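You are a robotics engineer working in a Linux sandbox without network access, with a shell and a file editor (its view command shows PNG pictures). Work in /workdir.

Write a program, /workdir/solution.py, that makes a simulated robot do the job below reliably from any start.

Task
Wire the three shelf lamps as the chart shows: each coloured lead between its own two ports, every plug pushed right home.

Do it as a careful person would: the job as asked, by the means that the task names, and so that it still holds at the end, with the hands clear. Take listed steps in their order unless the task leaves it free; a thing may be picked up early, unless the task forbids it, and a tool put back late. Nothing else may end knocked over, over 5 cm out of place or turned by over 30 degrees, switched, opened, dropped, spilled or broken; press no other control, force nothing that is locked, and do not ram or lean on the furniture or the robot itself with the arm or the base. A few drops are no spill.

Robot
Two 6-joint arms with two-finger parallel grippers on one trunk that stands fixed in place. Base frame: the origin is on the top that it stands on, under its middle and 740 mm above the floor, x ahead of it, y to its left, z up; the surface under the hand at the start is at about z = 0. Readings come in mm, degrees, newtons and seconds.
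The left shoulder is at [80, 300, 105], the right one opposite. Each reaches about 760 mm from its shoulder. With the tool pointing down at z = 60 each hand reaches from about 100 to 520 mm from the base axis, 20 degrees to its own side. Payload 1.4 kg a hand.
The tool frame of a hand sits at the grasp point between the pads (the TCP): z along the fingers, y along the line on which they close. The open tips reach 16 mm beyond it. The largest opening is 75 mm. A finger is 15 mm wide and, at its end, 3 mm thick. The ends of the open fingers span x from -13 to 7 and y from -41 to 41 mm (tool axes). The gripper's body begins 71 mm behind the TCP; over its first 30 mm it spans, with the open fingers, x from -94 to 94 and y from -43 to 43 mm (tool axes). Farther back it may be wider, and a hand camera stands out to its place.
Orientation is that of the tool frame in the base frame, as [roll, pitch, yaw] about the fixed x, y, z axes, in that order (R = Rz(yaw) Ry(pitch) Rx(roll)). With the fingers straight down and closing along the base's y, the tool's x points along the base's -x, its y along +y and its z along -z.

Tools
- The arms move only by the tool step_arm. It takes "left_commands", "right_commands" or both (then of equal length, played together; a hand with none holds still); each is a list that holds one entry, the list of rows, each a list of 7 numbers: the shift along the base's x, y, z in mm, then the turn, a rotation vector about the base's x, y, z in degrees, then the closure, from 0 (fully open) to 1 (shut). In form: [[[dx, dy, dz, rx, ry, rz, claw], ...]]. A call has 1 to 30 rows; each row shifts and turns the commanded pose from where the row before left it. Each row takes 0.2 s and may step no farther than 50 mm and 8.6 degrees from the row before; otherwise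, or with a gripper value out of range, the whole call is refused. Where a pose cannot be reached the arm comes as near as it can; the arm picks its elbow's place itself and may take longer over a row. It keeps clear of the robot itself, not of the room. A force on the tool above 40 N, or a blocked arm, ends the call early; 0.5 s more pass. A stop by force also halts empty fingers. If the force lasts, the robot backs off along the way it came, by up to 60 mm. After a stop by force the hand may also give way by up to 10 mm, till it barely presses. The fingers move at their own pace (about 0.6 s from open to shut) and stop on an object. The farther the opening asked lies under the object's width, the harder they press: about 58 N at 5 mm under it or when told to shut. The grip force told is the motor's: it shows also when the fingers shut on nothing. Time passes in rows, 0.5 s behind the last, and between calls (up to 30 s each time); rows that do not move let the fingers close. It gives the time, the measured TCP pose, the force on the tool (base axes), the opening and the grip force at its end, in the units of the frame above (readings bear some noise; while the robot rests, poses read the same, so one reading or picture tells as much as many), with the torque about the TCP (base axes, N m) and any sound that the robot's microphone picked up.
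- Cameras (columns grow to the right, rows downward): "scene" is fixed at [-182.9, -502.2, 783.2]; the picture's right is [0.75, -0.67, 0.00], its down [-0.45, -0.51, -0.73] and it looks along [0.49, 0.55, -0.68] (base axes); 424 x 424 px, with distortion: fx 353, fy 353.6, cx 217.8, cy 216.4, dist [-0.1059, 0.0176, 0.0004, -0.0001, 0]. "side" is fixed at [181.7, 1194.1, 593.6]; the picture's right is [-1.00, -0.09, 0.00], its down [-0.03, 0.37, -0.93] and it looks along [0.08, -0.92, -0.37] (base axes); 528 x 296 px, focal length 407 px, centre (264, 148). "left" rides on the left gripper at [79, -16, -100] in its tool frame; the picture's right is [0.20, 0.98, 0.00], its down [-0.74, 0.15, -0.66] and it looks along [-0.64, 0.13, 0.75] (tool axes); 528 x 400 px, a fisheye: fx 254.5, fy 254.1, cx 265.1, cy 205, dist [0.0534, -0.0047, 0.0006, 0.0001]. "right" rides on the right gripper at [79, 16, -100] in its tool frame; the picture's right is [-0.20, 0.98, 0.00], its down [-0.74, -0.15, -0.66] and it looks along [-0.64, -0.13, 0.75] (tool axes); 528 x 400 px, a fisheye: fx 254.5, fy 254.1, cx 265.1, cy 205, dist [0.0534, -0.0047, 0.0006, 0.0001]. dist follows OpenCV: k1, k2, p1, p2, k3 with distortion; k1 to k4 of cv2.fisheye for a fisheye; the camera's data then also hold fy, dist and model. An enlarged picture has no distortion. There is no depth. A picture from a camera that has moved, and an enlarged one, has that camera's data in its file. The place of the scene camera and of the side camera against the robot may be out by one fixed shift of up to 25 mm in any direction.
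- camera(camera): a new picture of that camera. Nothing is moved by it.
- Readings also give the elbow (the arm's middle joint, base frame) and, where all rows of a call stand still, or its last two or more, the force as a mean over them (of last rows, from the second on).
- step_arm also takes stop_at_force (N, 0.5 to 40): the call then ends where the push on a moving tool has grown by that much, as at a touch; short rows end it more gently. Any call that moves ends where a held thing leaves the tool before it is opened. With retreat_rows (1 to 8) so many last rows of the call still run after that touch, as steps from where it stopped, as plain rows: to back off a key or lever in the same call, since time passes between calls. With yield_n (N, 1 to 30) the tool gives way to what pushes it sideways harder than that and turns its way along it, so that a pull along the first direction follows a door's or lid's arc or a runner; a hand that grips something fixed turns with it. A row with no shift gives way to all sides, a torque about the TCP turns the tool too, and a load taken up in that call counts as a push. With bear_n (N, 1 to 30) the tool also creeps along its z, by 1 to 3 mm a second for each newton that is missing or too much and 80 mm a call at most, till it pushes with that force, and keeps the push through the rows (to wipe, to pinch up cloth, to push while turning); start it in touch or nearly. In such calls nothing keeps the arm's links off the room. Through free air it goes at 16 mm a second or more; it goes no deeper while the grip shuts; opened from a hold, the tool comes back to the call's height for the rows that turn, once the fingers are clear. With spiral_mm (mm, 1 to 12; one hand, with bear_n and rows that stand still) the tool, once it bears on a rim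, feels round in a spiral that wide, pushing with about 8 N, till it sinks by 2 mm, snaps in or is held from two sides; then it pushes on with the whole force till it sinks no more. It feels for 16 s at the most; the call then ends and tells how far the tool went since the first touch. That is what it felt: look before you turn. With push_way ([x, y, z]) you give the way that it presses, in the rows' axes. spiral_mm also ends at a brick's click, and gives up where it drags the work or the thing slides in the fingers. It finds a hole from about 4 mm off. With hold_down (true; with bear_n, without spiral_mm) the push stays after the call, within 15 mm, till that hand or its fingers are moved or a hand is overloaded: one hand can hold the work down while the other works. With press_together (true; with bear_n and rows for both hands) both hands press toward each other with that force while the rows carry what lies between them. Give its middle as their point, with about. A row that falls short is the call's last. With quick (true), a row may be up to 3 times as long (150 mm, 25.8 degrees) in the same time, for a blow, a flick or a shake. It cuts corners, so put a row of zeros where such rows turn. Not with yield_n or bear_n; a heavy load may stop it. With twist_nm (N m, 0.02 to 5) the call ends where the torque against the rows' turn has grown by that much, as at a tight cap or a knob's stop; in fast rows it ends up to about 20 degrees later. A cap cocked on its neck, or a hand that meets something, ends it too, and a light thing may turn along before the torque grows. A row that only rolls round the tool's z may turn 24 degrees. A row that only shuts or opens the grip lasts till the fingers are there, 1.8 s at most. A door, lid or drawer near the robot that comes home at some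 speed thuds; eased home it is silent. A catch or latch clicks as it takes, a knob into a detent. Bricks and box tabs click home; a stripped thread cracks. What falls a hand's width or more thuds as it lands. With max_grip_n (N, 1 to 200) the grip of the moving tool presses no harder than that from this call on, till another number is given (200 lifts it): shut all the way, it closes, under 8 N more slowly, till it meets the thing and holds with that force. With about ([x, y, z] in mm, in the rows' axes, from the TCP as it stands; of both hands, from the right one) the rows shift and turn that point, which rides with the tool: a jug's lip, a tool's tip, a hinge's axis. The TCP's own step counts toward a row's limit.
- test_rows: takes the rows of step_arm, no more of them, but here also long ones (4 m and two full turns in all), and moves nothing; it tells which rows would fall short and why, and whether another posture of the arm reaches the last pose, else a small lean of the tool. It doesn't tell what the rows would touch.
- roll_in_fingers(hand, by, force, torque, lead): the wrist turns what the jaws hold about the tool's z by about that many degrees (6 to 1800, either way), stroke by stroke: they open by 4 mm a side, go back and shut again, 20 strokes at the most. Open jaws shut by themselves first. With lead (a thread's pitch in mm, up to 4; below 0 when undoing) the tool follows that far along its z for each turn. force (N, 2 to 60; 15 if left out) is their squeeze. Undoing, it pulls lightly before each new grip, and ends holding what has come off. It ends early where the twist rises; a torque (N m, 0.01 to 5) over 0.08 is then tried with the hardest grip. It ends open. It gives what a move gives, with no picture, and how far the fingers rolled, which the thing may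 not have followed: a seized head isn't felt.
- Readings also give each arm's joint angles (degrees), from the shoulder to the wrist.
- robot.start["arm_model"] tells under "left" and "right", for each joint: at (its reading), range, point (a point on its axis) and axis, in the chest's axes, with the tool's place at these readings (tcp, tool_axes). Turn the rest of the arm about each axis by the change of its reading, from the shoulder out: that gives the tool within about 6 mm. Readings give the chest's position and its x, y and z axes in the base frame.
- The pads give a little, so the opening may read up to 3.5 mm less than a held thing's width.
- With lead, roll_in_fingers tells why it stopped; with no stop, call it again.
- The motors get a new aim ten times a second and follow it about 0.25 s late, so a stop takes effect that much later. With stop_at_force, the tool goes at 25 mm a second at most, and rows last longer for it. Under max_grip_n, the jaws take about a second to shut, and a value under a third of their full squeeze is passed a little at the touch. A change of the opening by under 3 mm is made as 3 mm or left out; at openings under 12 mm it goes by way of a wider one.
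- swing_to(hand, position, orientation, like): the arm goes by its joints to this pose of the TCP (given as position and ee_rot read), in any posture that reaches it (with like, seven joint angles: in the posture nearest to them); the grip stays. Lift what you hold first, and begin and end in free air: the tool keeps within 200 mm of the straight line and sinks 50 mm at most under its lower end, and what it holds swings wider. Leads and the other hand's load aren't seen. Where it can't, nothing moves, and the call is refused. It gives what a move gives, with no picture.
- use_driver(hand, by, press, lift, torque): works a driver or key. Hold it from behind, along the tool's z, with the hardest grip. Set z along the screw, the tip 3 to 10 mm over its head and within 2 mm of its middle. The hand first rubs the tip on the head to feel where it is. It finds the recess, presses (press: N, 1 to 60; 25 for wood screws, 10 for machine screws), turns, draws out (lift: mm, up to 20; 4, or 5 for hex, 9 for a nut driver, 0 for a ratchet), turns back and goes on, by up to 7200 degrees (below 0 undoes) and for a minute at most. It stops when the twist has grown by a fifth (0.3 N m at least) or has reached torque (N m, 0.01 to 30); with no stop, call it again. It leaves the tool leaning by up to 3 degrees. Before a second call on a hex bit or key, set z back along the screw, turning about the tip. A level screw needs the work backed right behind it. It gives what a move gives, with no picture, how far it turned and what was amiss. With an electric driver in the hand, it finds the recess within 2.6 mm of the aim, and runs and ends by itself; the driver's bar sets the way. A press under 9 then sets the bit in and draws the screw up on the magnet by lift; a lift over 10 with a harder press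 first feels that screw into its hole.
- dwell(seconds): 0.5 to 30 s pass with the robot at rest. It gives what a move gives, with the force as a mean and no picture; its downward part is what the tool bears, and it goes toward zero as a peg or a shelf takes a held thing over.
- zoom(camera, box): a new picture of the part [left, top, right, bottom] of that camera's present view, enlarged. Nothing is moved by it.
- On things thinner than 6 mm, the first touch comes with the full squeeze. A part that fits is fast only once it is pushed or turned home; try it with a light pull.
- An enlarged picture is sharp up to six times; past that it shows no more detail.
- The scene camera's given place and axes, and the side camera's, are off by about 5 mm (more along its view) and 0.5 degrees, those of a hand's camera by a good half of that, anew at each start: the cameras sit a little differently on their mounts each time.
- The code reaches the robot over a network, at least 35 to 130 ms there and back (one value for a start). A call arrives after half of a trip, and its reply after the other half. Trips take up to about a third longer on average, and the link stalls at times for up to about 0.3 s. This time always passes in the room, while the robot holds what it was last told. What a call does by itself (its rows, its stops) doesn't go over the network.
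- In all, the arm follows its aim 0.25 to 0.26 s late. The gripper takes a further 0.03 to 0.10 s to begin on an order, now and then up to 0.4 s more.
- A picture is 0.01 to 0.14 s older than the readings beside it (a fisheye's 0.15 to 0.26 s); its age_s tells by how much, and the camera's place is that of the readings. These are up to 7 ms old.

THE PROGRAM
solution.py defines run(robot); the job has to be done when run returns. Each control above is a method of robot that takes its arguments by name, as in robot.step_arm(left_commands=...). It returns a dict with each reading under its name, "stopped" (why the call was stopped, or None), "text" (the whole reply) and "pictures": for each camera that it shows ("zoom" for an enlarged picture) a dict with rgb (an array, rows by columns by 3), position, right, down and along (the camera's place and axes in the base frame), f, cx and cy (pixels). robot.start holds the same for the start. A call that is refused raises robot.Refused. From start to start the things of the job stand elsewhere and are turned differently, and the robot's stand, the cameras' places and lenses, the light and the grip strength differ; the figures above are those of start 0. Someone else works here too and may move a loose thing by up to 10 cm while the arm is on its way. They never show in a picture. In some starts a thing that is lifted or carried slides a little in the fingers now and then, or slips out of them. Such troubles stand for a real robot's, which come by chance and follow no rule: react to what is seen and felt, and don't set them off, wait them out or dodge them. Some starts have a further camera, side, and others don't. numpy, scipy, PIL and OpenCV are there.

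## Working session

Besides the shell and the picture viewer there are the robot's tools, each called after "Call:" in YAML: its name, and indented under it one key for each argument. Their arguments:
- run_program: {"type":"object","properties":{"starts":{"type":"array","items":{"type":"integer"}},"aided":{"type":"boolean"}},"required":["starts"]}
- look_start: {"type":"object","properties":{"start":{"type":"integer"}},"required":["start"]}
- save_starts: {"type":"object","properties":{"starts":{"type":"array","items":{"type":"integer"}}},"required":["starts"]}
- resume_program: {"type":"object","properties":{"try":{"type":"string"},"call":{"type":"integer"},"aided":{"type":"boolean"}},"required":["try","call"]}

Start 0 reads:
time: 0.0
left_position: [399.3, 293.1, 116.0]
left_ee_rot: [-179.0, 0.1, -179.5]
left_contact_force: [0.9, 0.1, -0.6]
left_wrist_torque: [0.01, -0.02, 0.01]
left_finger_gap: 75.0
left_finger_force: 0.0
left_joint angles: [0.6, 24.8, 0.0, 76.4, 78.7, 89.0, 1.1]
left_elbow: [190.9, 299.1, 345.0]
right_position: [399.3, -292.5, 122.7]
right_ee_rot: [178.9, -0.5, 179.6]
right_contact_force: [-0.4, -0.4, 0.4]
right_wrist_torque: [0.01, -0.03, 0.02]
right_finger_gap: 75.0
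right_finger_force: 0.0
right_joint angles: [0.6, 25.6, 0.0, 73.8, 81.1, 88.9, 1.0]
right_elbow: [194.0, -299.0, 342.9]
chest position: [0.1, -0.2, 104.9]
chest axes: [[1.0, 0.0, 0.0], [0.0, 1.0, 0.0], [0.0, 0.0, 1.0]]
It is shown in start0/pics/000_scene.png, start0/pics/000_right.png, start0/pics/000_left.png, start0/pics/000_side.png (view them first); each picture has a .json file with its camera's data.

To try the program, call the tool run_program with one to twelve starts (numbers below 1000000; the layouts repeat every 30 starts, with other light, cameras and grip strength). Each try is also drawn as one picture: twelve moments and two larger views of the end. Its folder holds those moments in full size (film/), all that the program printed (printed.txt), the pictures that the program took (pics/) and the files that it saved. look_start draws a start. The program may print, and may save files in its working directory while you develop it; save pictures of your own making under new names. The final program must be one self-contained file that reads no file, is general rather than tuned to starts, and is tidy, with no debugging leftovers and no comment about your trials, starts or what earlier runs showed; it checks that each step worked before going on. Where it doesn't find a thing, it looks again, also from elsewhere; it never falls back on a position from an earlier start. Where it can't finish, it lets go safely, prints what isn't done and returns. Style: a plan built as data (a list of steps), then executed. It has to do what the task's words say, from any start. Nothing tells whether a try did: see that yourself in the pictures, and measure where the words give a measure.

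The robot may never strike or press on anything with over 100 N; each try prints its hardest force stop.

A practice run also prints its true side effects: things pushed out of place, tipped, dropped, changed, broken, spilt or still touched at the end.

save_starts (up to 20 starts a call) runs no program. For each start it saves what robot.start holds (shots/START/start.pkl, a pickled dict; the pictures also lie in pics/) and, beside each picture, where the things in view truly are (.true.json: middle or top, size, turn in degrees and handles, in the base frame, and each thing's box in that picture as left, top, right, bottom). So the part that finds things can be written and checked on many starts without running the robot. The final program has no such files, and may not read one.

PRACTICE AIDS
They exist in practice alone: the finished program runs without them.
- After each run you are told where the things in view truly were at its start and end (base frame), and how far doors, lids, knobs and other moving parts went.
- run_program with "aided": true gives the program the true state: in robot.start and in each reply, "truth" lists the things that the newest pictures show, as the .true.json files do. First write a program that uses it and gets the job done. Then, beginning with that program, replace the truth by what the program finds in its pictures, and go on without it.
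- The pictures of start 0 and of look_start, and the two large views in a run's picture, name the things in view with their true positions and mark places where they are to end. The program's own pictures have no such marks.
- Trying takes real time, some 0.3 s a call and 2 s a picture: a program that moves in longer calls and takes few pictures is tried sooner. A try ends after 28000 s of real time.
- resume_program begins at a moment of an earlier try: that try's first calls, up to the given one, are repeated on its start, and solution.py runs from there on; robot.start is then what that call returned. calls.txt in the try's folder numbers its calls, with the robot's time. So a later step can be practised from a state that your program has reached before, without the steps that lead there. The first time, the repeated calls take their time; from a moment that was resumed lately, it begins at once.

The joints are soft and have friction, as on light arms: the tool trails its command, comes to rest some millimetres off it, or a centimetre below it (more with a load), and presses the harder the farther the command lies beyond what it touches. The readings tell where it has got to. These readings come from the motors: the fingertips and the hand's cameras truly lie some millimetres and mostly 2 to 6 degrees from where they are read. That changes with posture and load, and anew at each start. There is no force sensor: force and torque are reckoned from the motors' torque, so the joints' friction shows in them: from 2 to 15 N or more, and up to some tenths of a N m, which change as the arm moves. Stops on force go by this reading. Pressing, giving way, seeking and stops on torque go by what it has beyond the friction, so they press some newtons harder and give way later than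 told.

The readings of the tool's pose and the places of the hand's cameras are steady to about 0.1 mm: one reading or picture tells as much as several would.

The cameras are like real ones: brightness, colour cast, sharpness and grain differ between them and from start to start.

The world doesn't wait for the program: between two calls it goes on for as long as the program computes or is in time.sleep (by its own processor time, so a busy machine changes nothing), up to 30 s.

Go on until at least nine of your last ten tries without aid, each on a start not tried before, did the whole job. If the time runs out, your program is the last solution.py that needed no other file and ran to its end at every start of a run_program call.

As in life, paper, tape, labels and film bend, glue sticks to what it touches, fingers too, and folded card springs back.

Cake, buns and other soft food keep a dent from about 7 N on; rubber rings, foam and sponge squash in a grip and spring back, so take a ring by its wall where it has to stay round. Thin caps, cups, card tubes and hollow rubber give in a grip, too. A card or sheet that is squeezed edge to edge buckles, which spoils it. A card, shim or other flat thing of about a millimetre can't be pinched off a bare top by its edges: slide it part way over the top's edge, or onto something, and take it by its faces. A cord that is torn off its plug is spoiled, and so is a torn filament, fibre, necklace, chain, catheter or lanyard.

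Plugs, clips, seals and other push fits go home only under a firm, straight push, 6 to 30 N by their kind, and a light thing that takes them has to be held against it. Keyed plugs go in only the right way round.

```bash
cd /workdir; ls -laR . | head -50; for f in start0/pics/*.json; do echo $f; cat $f; echo; done; nproc; free -g; python3 -c "import cv2, scipy, numpy, sys; print(cv2.__version__, scipy.__version__, numpy.__version__, sys.version)"
```

```text
.:
total 16
drwxr-xr-x  4 agent agent 4096 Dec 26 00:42 .
drwxr-xr-x 22 root  root  4096 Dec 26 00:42 ..
drwxr-xr-x  2 agent agent 4096 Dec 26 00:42 pics
drwxr-xr-x  3 agent agent 4096 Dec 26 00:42 start0

./pics:
total 8
drwxr-xr-x 2 agent agent 4096 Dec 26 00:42 .
drwxr-xr-x 4 agent agent 4096 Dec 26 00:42 ..

./start0:
total 12
drwxr-xr-x 3 agent agent 4096 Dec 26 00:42 .
drwxr-xr-x 4 agent agent 4096 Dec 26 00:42 ..
drwxr-xr-x 2 agent agent 4096 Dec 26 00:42 pics

./start0/pics:
total 1092
drwxr-xr-x 2 agent agent   4096 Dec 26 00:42 .
drwxr-xr-x 3 agent agent   4096 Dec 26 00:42 ..
-rw-r--r-- 1 agent agent    271 Jan  1  1970 000_left.json
-rw-r--r-- 1 agent agent 258140 Jan  1  1970 000_left.png
-rw-r--r-- 1 agent agent    272 Jan  1  1970 000_right.json
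-rw-r--r-- 1 agent agent 316937 Jan  1  1970 000_right.png
-rw-r--r-- 1 agent agent    274 Jan  1  1970 000_scene.json
-rw-r--r-- 1 agent agent 292643 Jan  1  1970 000_scene.png
-rw-r--r-- 1 agent agent    196 Jan  1  1970 000_side.json
-rw-r--r-- 1 agent agent 216760 Jan  1  1970 000_side.png
start0/pics/000_left.json
{"position": [320.3, 278.3, 215.9], "right": [-0.2123, 0.9771, -0.0185], "down": [0.7354, 0.1721, 0.6555], "along": [0.6437, 0.1256, -0.755], "f": 254.5, "cx": 265.1, "cy": 205.0, "fy": 254.1, "dist": [0.0534, -0.0047, 0.0006, 0.0001], "model": "fisheye", "age_s": 0.212}
start0/pics/000_right.json
{"position": [322.1, -278.1, 223.9], "right": [0.2101, 0.9776, 0.0166], "down": [0.7432, -0.1707, 0.647], "along": [0.6353, -0.1236, -0.7623], "f": 254.5, "cx": 265.1, "cy": 205.0, "fy": 254.1, "dist": [0.0534, -0.0047, 0.0006, 0.0001], "model": "fisheye", "age_s": 0.242}
start0/pics/000_scene.json
{"position": [-182.9, -502.2, 783.2], "right": [0.7467, -0.6652, 0.0], "down": [-0.4535, -0.509, -0.7316], "along": [0.4867, 0.5463, -0.6817], "f": 353.0, "cx": 217.8, "cy": 216.4, "fy": 353.6, "dist": [-0.1059, 0.0176, 0.0004, -0.0001, 0], "model": "radial", "age_s": 0.05}
start0/pics/000_side.json
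{"position": [181.7, 1194.1, 593.6], "right": [-0.996, -0.0893, 0.0], "down": [-0.0332, 0.3701, -0.9284], "along": [0.0829, -0.9247, -0.3716], "f": 406.6, "cx": 264.0, "cy": 148.0, "age_s": 0.048}
2
               total        used        free      shared  buff/cache   available
Mem:               3           0           3           0           0           3
Swap:              0           0           0
4.12.0 1.16.1 2.3.5 3.13.15 (main, Aug  5 2026, 12:25:43) [GCC 15.3.0]
```

View /workdir/start0/pics/000_scene.png

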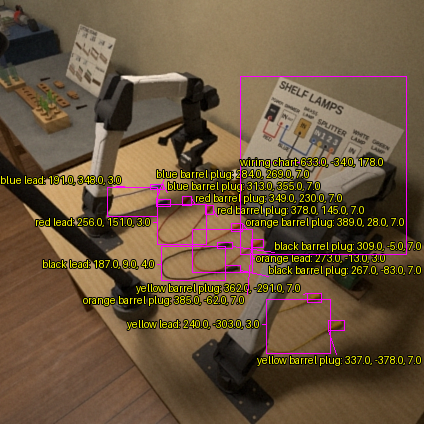

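View /workdir/start0/pics/000_right.png

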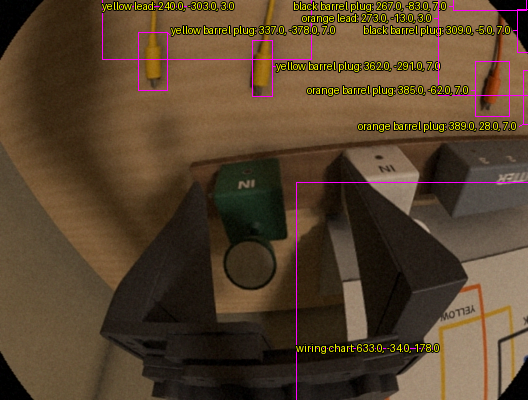

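View /workdir/start0/pics/000_left.png

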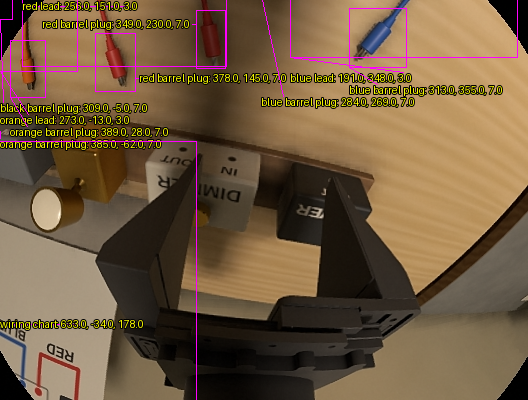

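View /workdir/start0/pics/000_side.png

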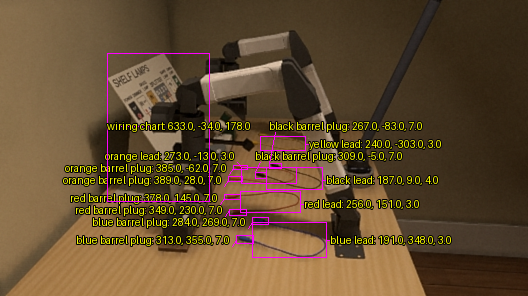

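Call:
save_starts:
  starts: [0,1,2,3,4,5,6,7,8,9,10,11,12,13,14,15,16,17,18,19]

```text
shots/0: start.pkl, pics/000_scene.true.json, pics/000_right.true.json, pics/000_left.true.json, pics/000_side.true.json
shots/1: start.pkl, pics/000_scene.true.json, pics/000_right.true.json, pics/000_left.true.json, pics/000_side.true.json
shots/2: start.pkl, pics/000_scene.true.json, pics/000_right.true.json, pics/000_left.true.json, pics/000_side.true.json
shots/3: start.pkl, pics/000_scene.true.json, pics/000_right.true.json, pics/000_left.true.json, pics/000_side.true.json
shots/4: start.pkl, pics/000_scene.true.json, pics/000_right.true.json, pics/000_left.true.json, pics/000_side.true.json
shots/5: start.pkl, pics/000_scene.true.json, pics/000_right.true.json, pics/000_left.true.json, pics/000_side.true.json
shots/6: start.pkl, pics/000_scene.true.json, pics/000_right.true.json, pics/000_left.true.json, pics/000_side.true.json
shots/7: start.pkl, pics/000_scene.true.json, pics/000_right.true.json, pics/000_left.true.json, pics/000_side.true.json
shots/8: start.pkl, pics/000_scene.true.json, pics/000_right.true.json, pics/000_left.true.json, pics/000_side.true.json
shots/9: start.pkl, pics/000_scene.true.json, pics/000_right.true.json, pics/000_left.true.json, pics/000_side.true.json
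shots/10: start.pkl, pics/000_scene.true.json, pics/000_right.true.json, pics/000_left.true.json, pics/000_side.true.json
shots/11: start.pkl, pics/000_scene.true.json, pics/000_right.true.json, pics/000_left.true.json, pics/000_side.true.json
shots/12: start.pkl, pics/000_scene.true.json, pics/000_right.true.json, pics/000_left.true.json, pics/000_side.true.json
shots/13: start.pkl, pics/000_scene.true.json, pics/000_right.true.json, pics/000_left.true.json, pics/000_side.true.json
shots/14: start.pkl, pics/000_scene.true.json, pics/000_right.true.json, pics/000_left.true.json, pics/000_side.true.json
shots/15: start.pkl, pics/000_scene.true.json, pics/000_right.true.json, pics/000_left.true.json, pics/000_side.true.json
shots/16: start.pkl, pics/000_scene.true.json, pics/000_right.true.json, pics/000_left.true.json, pics/000_side.true.json
shots/17: start.pkl, pics/000_scene.true.json, pics/000_right.true.json, pics/000_left.true.json, pics/000_side.true.json
shots/18: start.pkl, pics/000_scene.true.json, pics/000_right.true.json, pics/000_left.true.json, pics/000_side.true.json
shots/19: start.pkl, pics/000_scene.true.json, pics/000_right.true.json, pics/000_left.true.json, pics/000_side.true.json
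```

Call:
save_starts:
  starts: [20,21,22,23,24,25,26,27,28,29]

```text
shots/20: start.pkl, pics/000_scene.true.json, pics/000_right.true.json, pics/000_left.true.json, pics/000_side.true.json
shots/21: start.pkl, pics/000_scene.true.json, pics/000_right.true.json, pics/000_left.true.json, pics/000_side.true.json
shots/22: start.pkl, pics/000_scene.true.json, pics/000_right.true.json, pics/000_left.true.json, pics/000_side.true.json
shots/23: start.pkl, pics/000_scene.true.json, pics/000_right.true.json, pics/000_left.true.json, pics/000_side.true.json
shots/24: start.pkl, pics/000_scene.true.json, pics/000_right.true.json, pics/000_left.true.json, pics/000_side.true.json
shots/25: start.pkl, pics/000_scene.true.json, pics/000_right.true.json, pics/000_left.true.json, pics/000_side.true.json
shots/26: start.pkl, pics/000_scene.true.json, pics/000_right.true.json, pics/000_left.true.json, pics/000_side.true.json
shots/27: start.pkl, pics/000_scene.true.json, pics/000_right.true.json, pics/000_left.true.json, pics/000_side.true.json
shots/28: start.pkl, pics/000_scene.true.json, pics/000_right.true.json, pics/000_left.true.json, pics/000_side.true.json
shots/29: start.pkl, pics/000_scene.true.json, pics/000_right.true.json, pics/000_left.true.json, pics/000_side.true.json
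```

```bash
cd /workdir; ls -la shots/0 shots/0/pics; cat shots/0/pics/000_scene.true.json; echo; python3 -c "
import pickle
d=pickle.load(open('shots/0/start.pkl','rb'))
for k,v in d.items():
    if k=='pictures':
        for c,p in v.items(): print(c,{a:(b.shape if hasattr(b,'shape') and a=='rgb' else b) for a,b in p.items()})
    else: print(k,':',v)
"
```

```text
shots/0:
total 2240
drwxr-xr-x  3 agent agent    4096 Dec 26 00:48 .
drwxr-xr-x 32 agent agent    4096 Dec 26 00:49 ..
drwxr-xr-x  2 agent agent    4096 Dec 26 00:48 pics
-rw-r--r--  1 agent agent 2280735 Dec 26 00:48 start.pkl

shots/0/pics:
total 1096
drwxr-xr-x 2 agent agent   4096 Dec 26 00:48 .
drwxr-xr-x 3 agent agent   4096 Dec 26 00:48 ..
-rw-r--r-- 1 agent agent    271 Jan  1  1970 000_left.json
-rw-r--r-- 1 agent agent 253773 Jan  1  1970 000_left.png
-rw-r--r-- 1 agent agent   2726 Jan  1  1970 000_left.true.json
-rw-r--r-- 1 agent agent    272 Jan  1  1970 000_right.json
-rw-r--r-- 1 agent agent 325413 Jan  1  1970 000_right.png
-rw-r--r-- 1 agent agent   2680 Jan  1  1970 000_right.true.json
-rw-r--r-- 1 agent agent    274 Jan  1  1970 000_scene.json
-rw-r--r-- 1 agent agent 286713 Jan  1  1970 000_scene.png
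-rw-r--r-- 1 agent agent   2893 Jan  1  1970 000_scene.true.json
-rw-r--r-- 1 agent agent    196 Jan  1  1970 000_side.json
-rw-r--r-- 1 agent agent 209647 Jan  1  1970 000_side.png
-rw-r--r-- 1 agent agent   2835 Jan  1  1970 000_side.true.json
{"time_s": 0.0, "things": [{"name": "red lead", "centre": [256.0, 151.0, 3.0], "corners": [[330.0, 224.0, 6.0], [187.0, 162.0, 2.0], [205.0, 104.0, 2.0], [359.0, 139.0, 6.0]], "top_z": 6.0, "box": [157, 204, 206, 244]}, {"name": "red barrel plug", "centre": [349.0, 230.0, 7.0], "size": [13.0, 13.0, 46.0], "yaw": -71.0, "tilt": 90, "foot_top_z": [0.0, 13.0], "box": [182, 196, 191, 205]}, {"name": "red barrel plug", "centre": [378.0, 145.0, 7.0], "size": [13.0, 13.0, 46.0], "yaw": -71.0, "tilt": 90, "foot_top_z": [0.0, 13.0], "box": [205, 205, 213, 214]}, {"name": "blue lead", "centre": [191.0, 348.0, 3.0], "corners": [[143.0, 397.0, 2.0], [119.0, 340.0, 2.0], [265.0, 276.0, 6.0], [293.0, 361.0, 6.0]], "top_z": 6.0, "box": [107, 187, 157, 216]}, {"name": "blue barrel plug", "centre": [313.0, 355.0, 7.0], "size": [13.0, 13.0, 46.0], "yaw": -109.0, "tilt": 90, "foot_top_z": [0.0, 13.0], "box": [150, 184, 163, 189]}, {"name": "blue barrel plug", "centre": [284.0, 269.0, 7.0], "size": [13.0, 13.0, 46.0], "yaw": -109.0, "tilt": 90, "foot_top_z": [0.0, 13.0], "box": [156, 199, 170, 206]}, {"name": "yellow lead", "centre": [240.0, -303.0, 3.0], "corners": [[186.0, -257.0, 2.0], [177.0, -320.0, 2.0], [317.0, -372.0, 6.0], [342.0, -285.0, 6.0]], "top_z": 6.0, "box": [266, 299, 330, 353]}, {"name": "yellow barrel plug", "centre": [362.0, -291.0, 7.0], "size": [13.0, 13.0, 46.0], "yaw": -106.0, "tilt": 90, "foot_top_z": [0.0, 13.0], "box": [307, 293, 321, 302]}, {"name": "yellow barrel plug", "centre": [337.0, -378.0, 7.0], "size": [13.0, 13.0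, 46.0], "yaw": -106.0, "tilt": 90, "foot_top_z": [0.0, 13.0], "box": [328, 320, 344, 330]}, {"name": "black lead", "centre": [187.0, 9.0, 4.0], "corners": [[143.0, 67.0, 2.0], [116.0, 14.0, 2.0], [249.0, -73.0, 6.0], [290.0, 5.0, 7.0]], "top_z": 7.0, "box": [161, 246, 225, 280]}, {"name": "black barrel plug", "centre": [309.0, -5.0, 7.0], "size": [13.0, 13.0, 46.0], "yaw": -116.0, "tilt": 89, "foot_top_z": [0.0, 14.0], "box": [217, 242, 232, 248]}, {"name": "black barrel plug", "centre": [267.0, -83.0, 7.0], "size": [13.0, 13.0, 46.0], "yaw": -118.0, "tilt": 90, "foot_top_z": [0.0, 13.0], "box": [225, 265, 240, 272]}, {"name": "orange lead", "centre": [273.0, -13.0, 3.0], "corners": [[210.0, 18.0, 2.0], [212.0, -42.0, 2.0], [364.0, -61.0, 6.0], [368.0, 29.0, 6.0]], "top_z": 6.0, "box": [192, 229, 252, 272]}, {"name": "orange barrel plug", "centre": [389.0, 28.0, 7.0], "size": [13.0, 13.0, 46.0], "yaw": -93.0, "tilt": 90, "foot_top_z": [0.0, 13.0], "box": [231, 223, 242, 231]}, {"name": "orange barrel plug", "centre": [385.0, -62.0, 7.0], "size": [13.0, 13.0, 46.0], "yaw": -93.0, "tilt": 90, "foot_top_z": [0.0, 13.0], "box": [251, 239, 263, 247]}, {"name": "wiring chart", "centre": [633.0, -34.0, 178.0], "size": [420.0, 193.0, 355.0], "yaw": -92.0, "tilt": 0, "foot_top_z": [0.0, 355.0], "box": [240, 76, 406, 254]}]}
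stopped : None
text : time: 0.0
left_position: [399.3, 293.1, 116.0]
left_ee_rot: [-179.0, 0.1, -179.5]
left_contact_force: [0.9, 0.1, -0.6]
left_wrist_torque: [0.01, -0.02, 0.01]
left_finger_gap: 75.0
left_finger_force: 0.0
left_joint angles: [0.6, 24.8, 0.0, 76.4, 78.7, 89.0, 1.1]
left_elbow: [190.9, 299.1, 345.0]
right_position: [399.3, -292.5, 122.7]
right_ee_rot: [178.9, -0.5, 179.6]
right_contact_force: [-0.4, -0.4, 0.4]
right_wrist_torque: [0.01, -0.03, 0.02]
right_finger_gap: 75.0
right_finger_force: 0.0
right_joint angles: [0.6, 25.6, 0.0, 73.8, 81.1, 88.9, 1.0]
right_elbow: [194.0, -299.0, 342.9]
chest position: [0.1, -0.2, 104.9]
chest axes: [[1.0, 0.0, 0.0], [0.0, 1.0, 0.0], [0.0, 0.0, 1.0]]
time : 0.0
left_position : [399.3, 293.1, 116.0]
left_ee_rot : [-179.0, 0.1, -179.5]
left_contact_force : [0.9, 0.1, -0.6]
left_wrist_torque : [0.01, -0.02, 0.01]
left_finger_gap : 75.0
left_finger_force : 0.0
left_joint angles : [0.6, 24.8, 0.0, 76.4, 78.7, 89.0, 1.1]
left_elbow : [190.9, 299.1, 345.0]
right_position : [399.3, -292.5, 122.7]
right_ee_rot : [178.9, -0.5, 179.6]
right_contact_force : [-0.4, -0.4, 0.4]
right_wrist_torque : [0.01, -0.03, 0.02]
right_finger_gap : 75.0
right_finger_force : 0.0
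right_joint angles : [0.6, 25.6, 0.0, 73.8, 81.1, 88.9, 1.0]
right_elbow : [194.0, -299.0, 342.9]
chest position : [0.1, -0.2, 104.9]
chest axes : [[1.0, 0.0, 0.0], [0.0, 1.0, 0.0], [0.0, 0.0, 1.0]]
scene {'position': array([-182.9, -502.2,  783.2]), 'right': array([ 0.7467, -0.6652,  0.    ]), 'down': array([-0.4535, -0.509 , -0.7316]), 'along': array([ 0.4867,  0.5463, -0.6817]), 'f': 353.0, 'cx': 217.8, 'cy': 216.4, 'fy': 353.6, 'dist': array([-1.059e-01,  1.760e-02,  4.000e-04, -1.000e-04,  0.000e+00]), 'model': 'radial', 'age_s': 0.05, 'rgb': (424, 424, 3)}
right {'position': array([ 322.1, -278.1,  223.9]), 'right': array([0.2101, 0.9776, 0.0166]), 'down': array([ 0.7432, -0.1707,  0.647 ]), 'along': array([ 0.6353, -0.1236, -0.7623]), 'f': 254.5, 'cx': 265.1, 'cy': 205.0, 'fy': 254.1, 'dist': array([ 0.0534, -0.0047,  0.0006,  0.0001]), 'model': 'fisheye', 'age_s': 0.242, 'rgb': (400, 528, 3)}
left {'position': array([320.3, 278.3, 215.9]), 'right': array([-0.2123,  0.9771, -0.0185]), 'down': array([0.7354, 0.1721, 0.6555]), 'along': array([ 0.6437,  0.1256, -0.755 ]), 'f': 254.5, 'cx': 265.1, 'cy': 205.0, 'fy': 254.1, 'dist': array([ 0.0534, -0.0047,  0.0006,  0.0001]), 'model': 'fisheye', 'age_s': 0.212, 'rgb': (400, 528, 3)}
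side {'position': array([ 181.7, 1194.1,  593.6]), 'right': array([-0.996 , -0.0893,  0.    ]), 'down': array([-0.0332,  0.3701, -0.9284]), 'along': array([ 0.0829, -0.9247, -0.3716]), 'f': 406.6, 'cx': 264.0, 'cy': 148.0, 'age_s': 0.048, 'rgb': (296, 528, 3)}
arm_model : {'left': {'at': [0.56, 24.82, 0.0, 76.36, 78.68, 89.03, 1.1], 'range': [[-148.0, 173.0], [-88.0, 118.0], [0.0, 0.0], [2.0, 175.0], [-88.0, 88.0], [2.0, 178.0], [-118.0, 118.0]], 'point': [[60.0, 300.0, -40.9], [80.0, 299.8, 0.0], [80.0, 299.8, 0.0], [190.8, 298.7, 239.7], [442.8, 296.3, 251.0], [482.5, 295.9, 177.1], [443.0, 295.7, 141.7]], 'axis': [[0.0, 0.0, -1.0], [0.0097, 1.0, 0.0], [0.0, 0.0, 0.0], [0.0097, 1.0, 0.0], [0.0097, 1.0, 0.0], [1.0, -0.0097, 0.0024], [-0.0023, 0.0169, 0.9999]], 'slides': [False, False, False, False, False, False, False], 'tcp': [399.3, 293.1, 10.7], 'tool_axes': [[-1.0, -0.0095, -0.0021], [-0.0095, 0.9998, -0.0169], [0.0023, -0.0169, -0.9999]]}, 'right': {'at': [0.57, 25.57, 0.0, 73.82, 81.11, 88.86, 1.0], 'range': [[-148.0, 173.0], [-88.0, 118.0], [0.0, 0.0], [2.0, 175.0], [-88.0, 88.0], [2.0, 178.0], [-118.0, 118.0]], 'point': [[60.0, -300.0, -40.9], [80.0, -299.8, 0.0], [80.0, -299.8, 0.0], [193.9, -298.6, 238.2], [445.4, -296.1, 257.4], [484.3, -295.8, 183.1], [444.5, -295.5, 148.1]], 'axis': [[0.0, 0.0, 1.0], [-0.01, 1.0, 0.0], [0.0, 0.0, 0.0], [-0.01, 1.0, 0.0], [-0.01, 1.0, 0.0], [-0.9999, -0.01, 0.0087], [-0.0089, 0.0198, -0.9998]], 'slides': [False, False, False, False, False, False, False], 'tcp': [399.3, -292.5, 17.6], 'tool_axes': [[-0.9999, 0.0074, 0.0091], [0.0076, 0.9998, 0.0198], [-0.0089, 0.0198, -0.9998]]}}
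```

```bash
cd /workdir; mkdir -p dev; cat > dev/montage.py <<'E'
import cv2, numpy as np, sys
def montage(ims, cols, scale=1, labels=None):
    ims=[cv2.resize(i,None,fx=scale,fy=scale,interpolation=cv2.INTER_CUBIC) if scale!=1 else i.copy() for i in ims]
    h=max(i.shape[0] for i in ims); w=max(i.shape[1] for i in ims)
    rows=(len(ims)+cols-1)//cols
    M=np.zeros((rows*h,cols*w,3),np.uint8)
    for k,i in enumerate(ims):
        if i.ndim==2: i=cv2.cvtColor(i,cv2.COLOR_GRAY2BGR)
        if labels: cv2.putText(i,str(labels[k]),(4,16),0,0.55,(0,255,255),1,cv2.LINE_AA)
        r,c=divmod(k,cols); M[r*h:r*h+i.shape[0],c*w:c*w+i.shape[1]]=i
    return M
E
python3 -c "
import sys; sys.path.insert(0,'dev')
from montage import *
for a in range(0,30,12):
    ks=list(range(a,min(30,a+12)))
    cv2.imwrite(f'dev/scenes{a}.png',montage([cv2.imread(f'shots/{k}/pics/000_scene.png') for k in ks],4,1,ks))
cv2.imwrite('dev/s0.png',cv2.resize(cv2.imread('shots/0/pics/000_scene.png'),None,fx=3,fy=3,interpolation=cv2.INTER_CUBIC))
"
```

```text
(no output)
```

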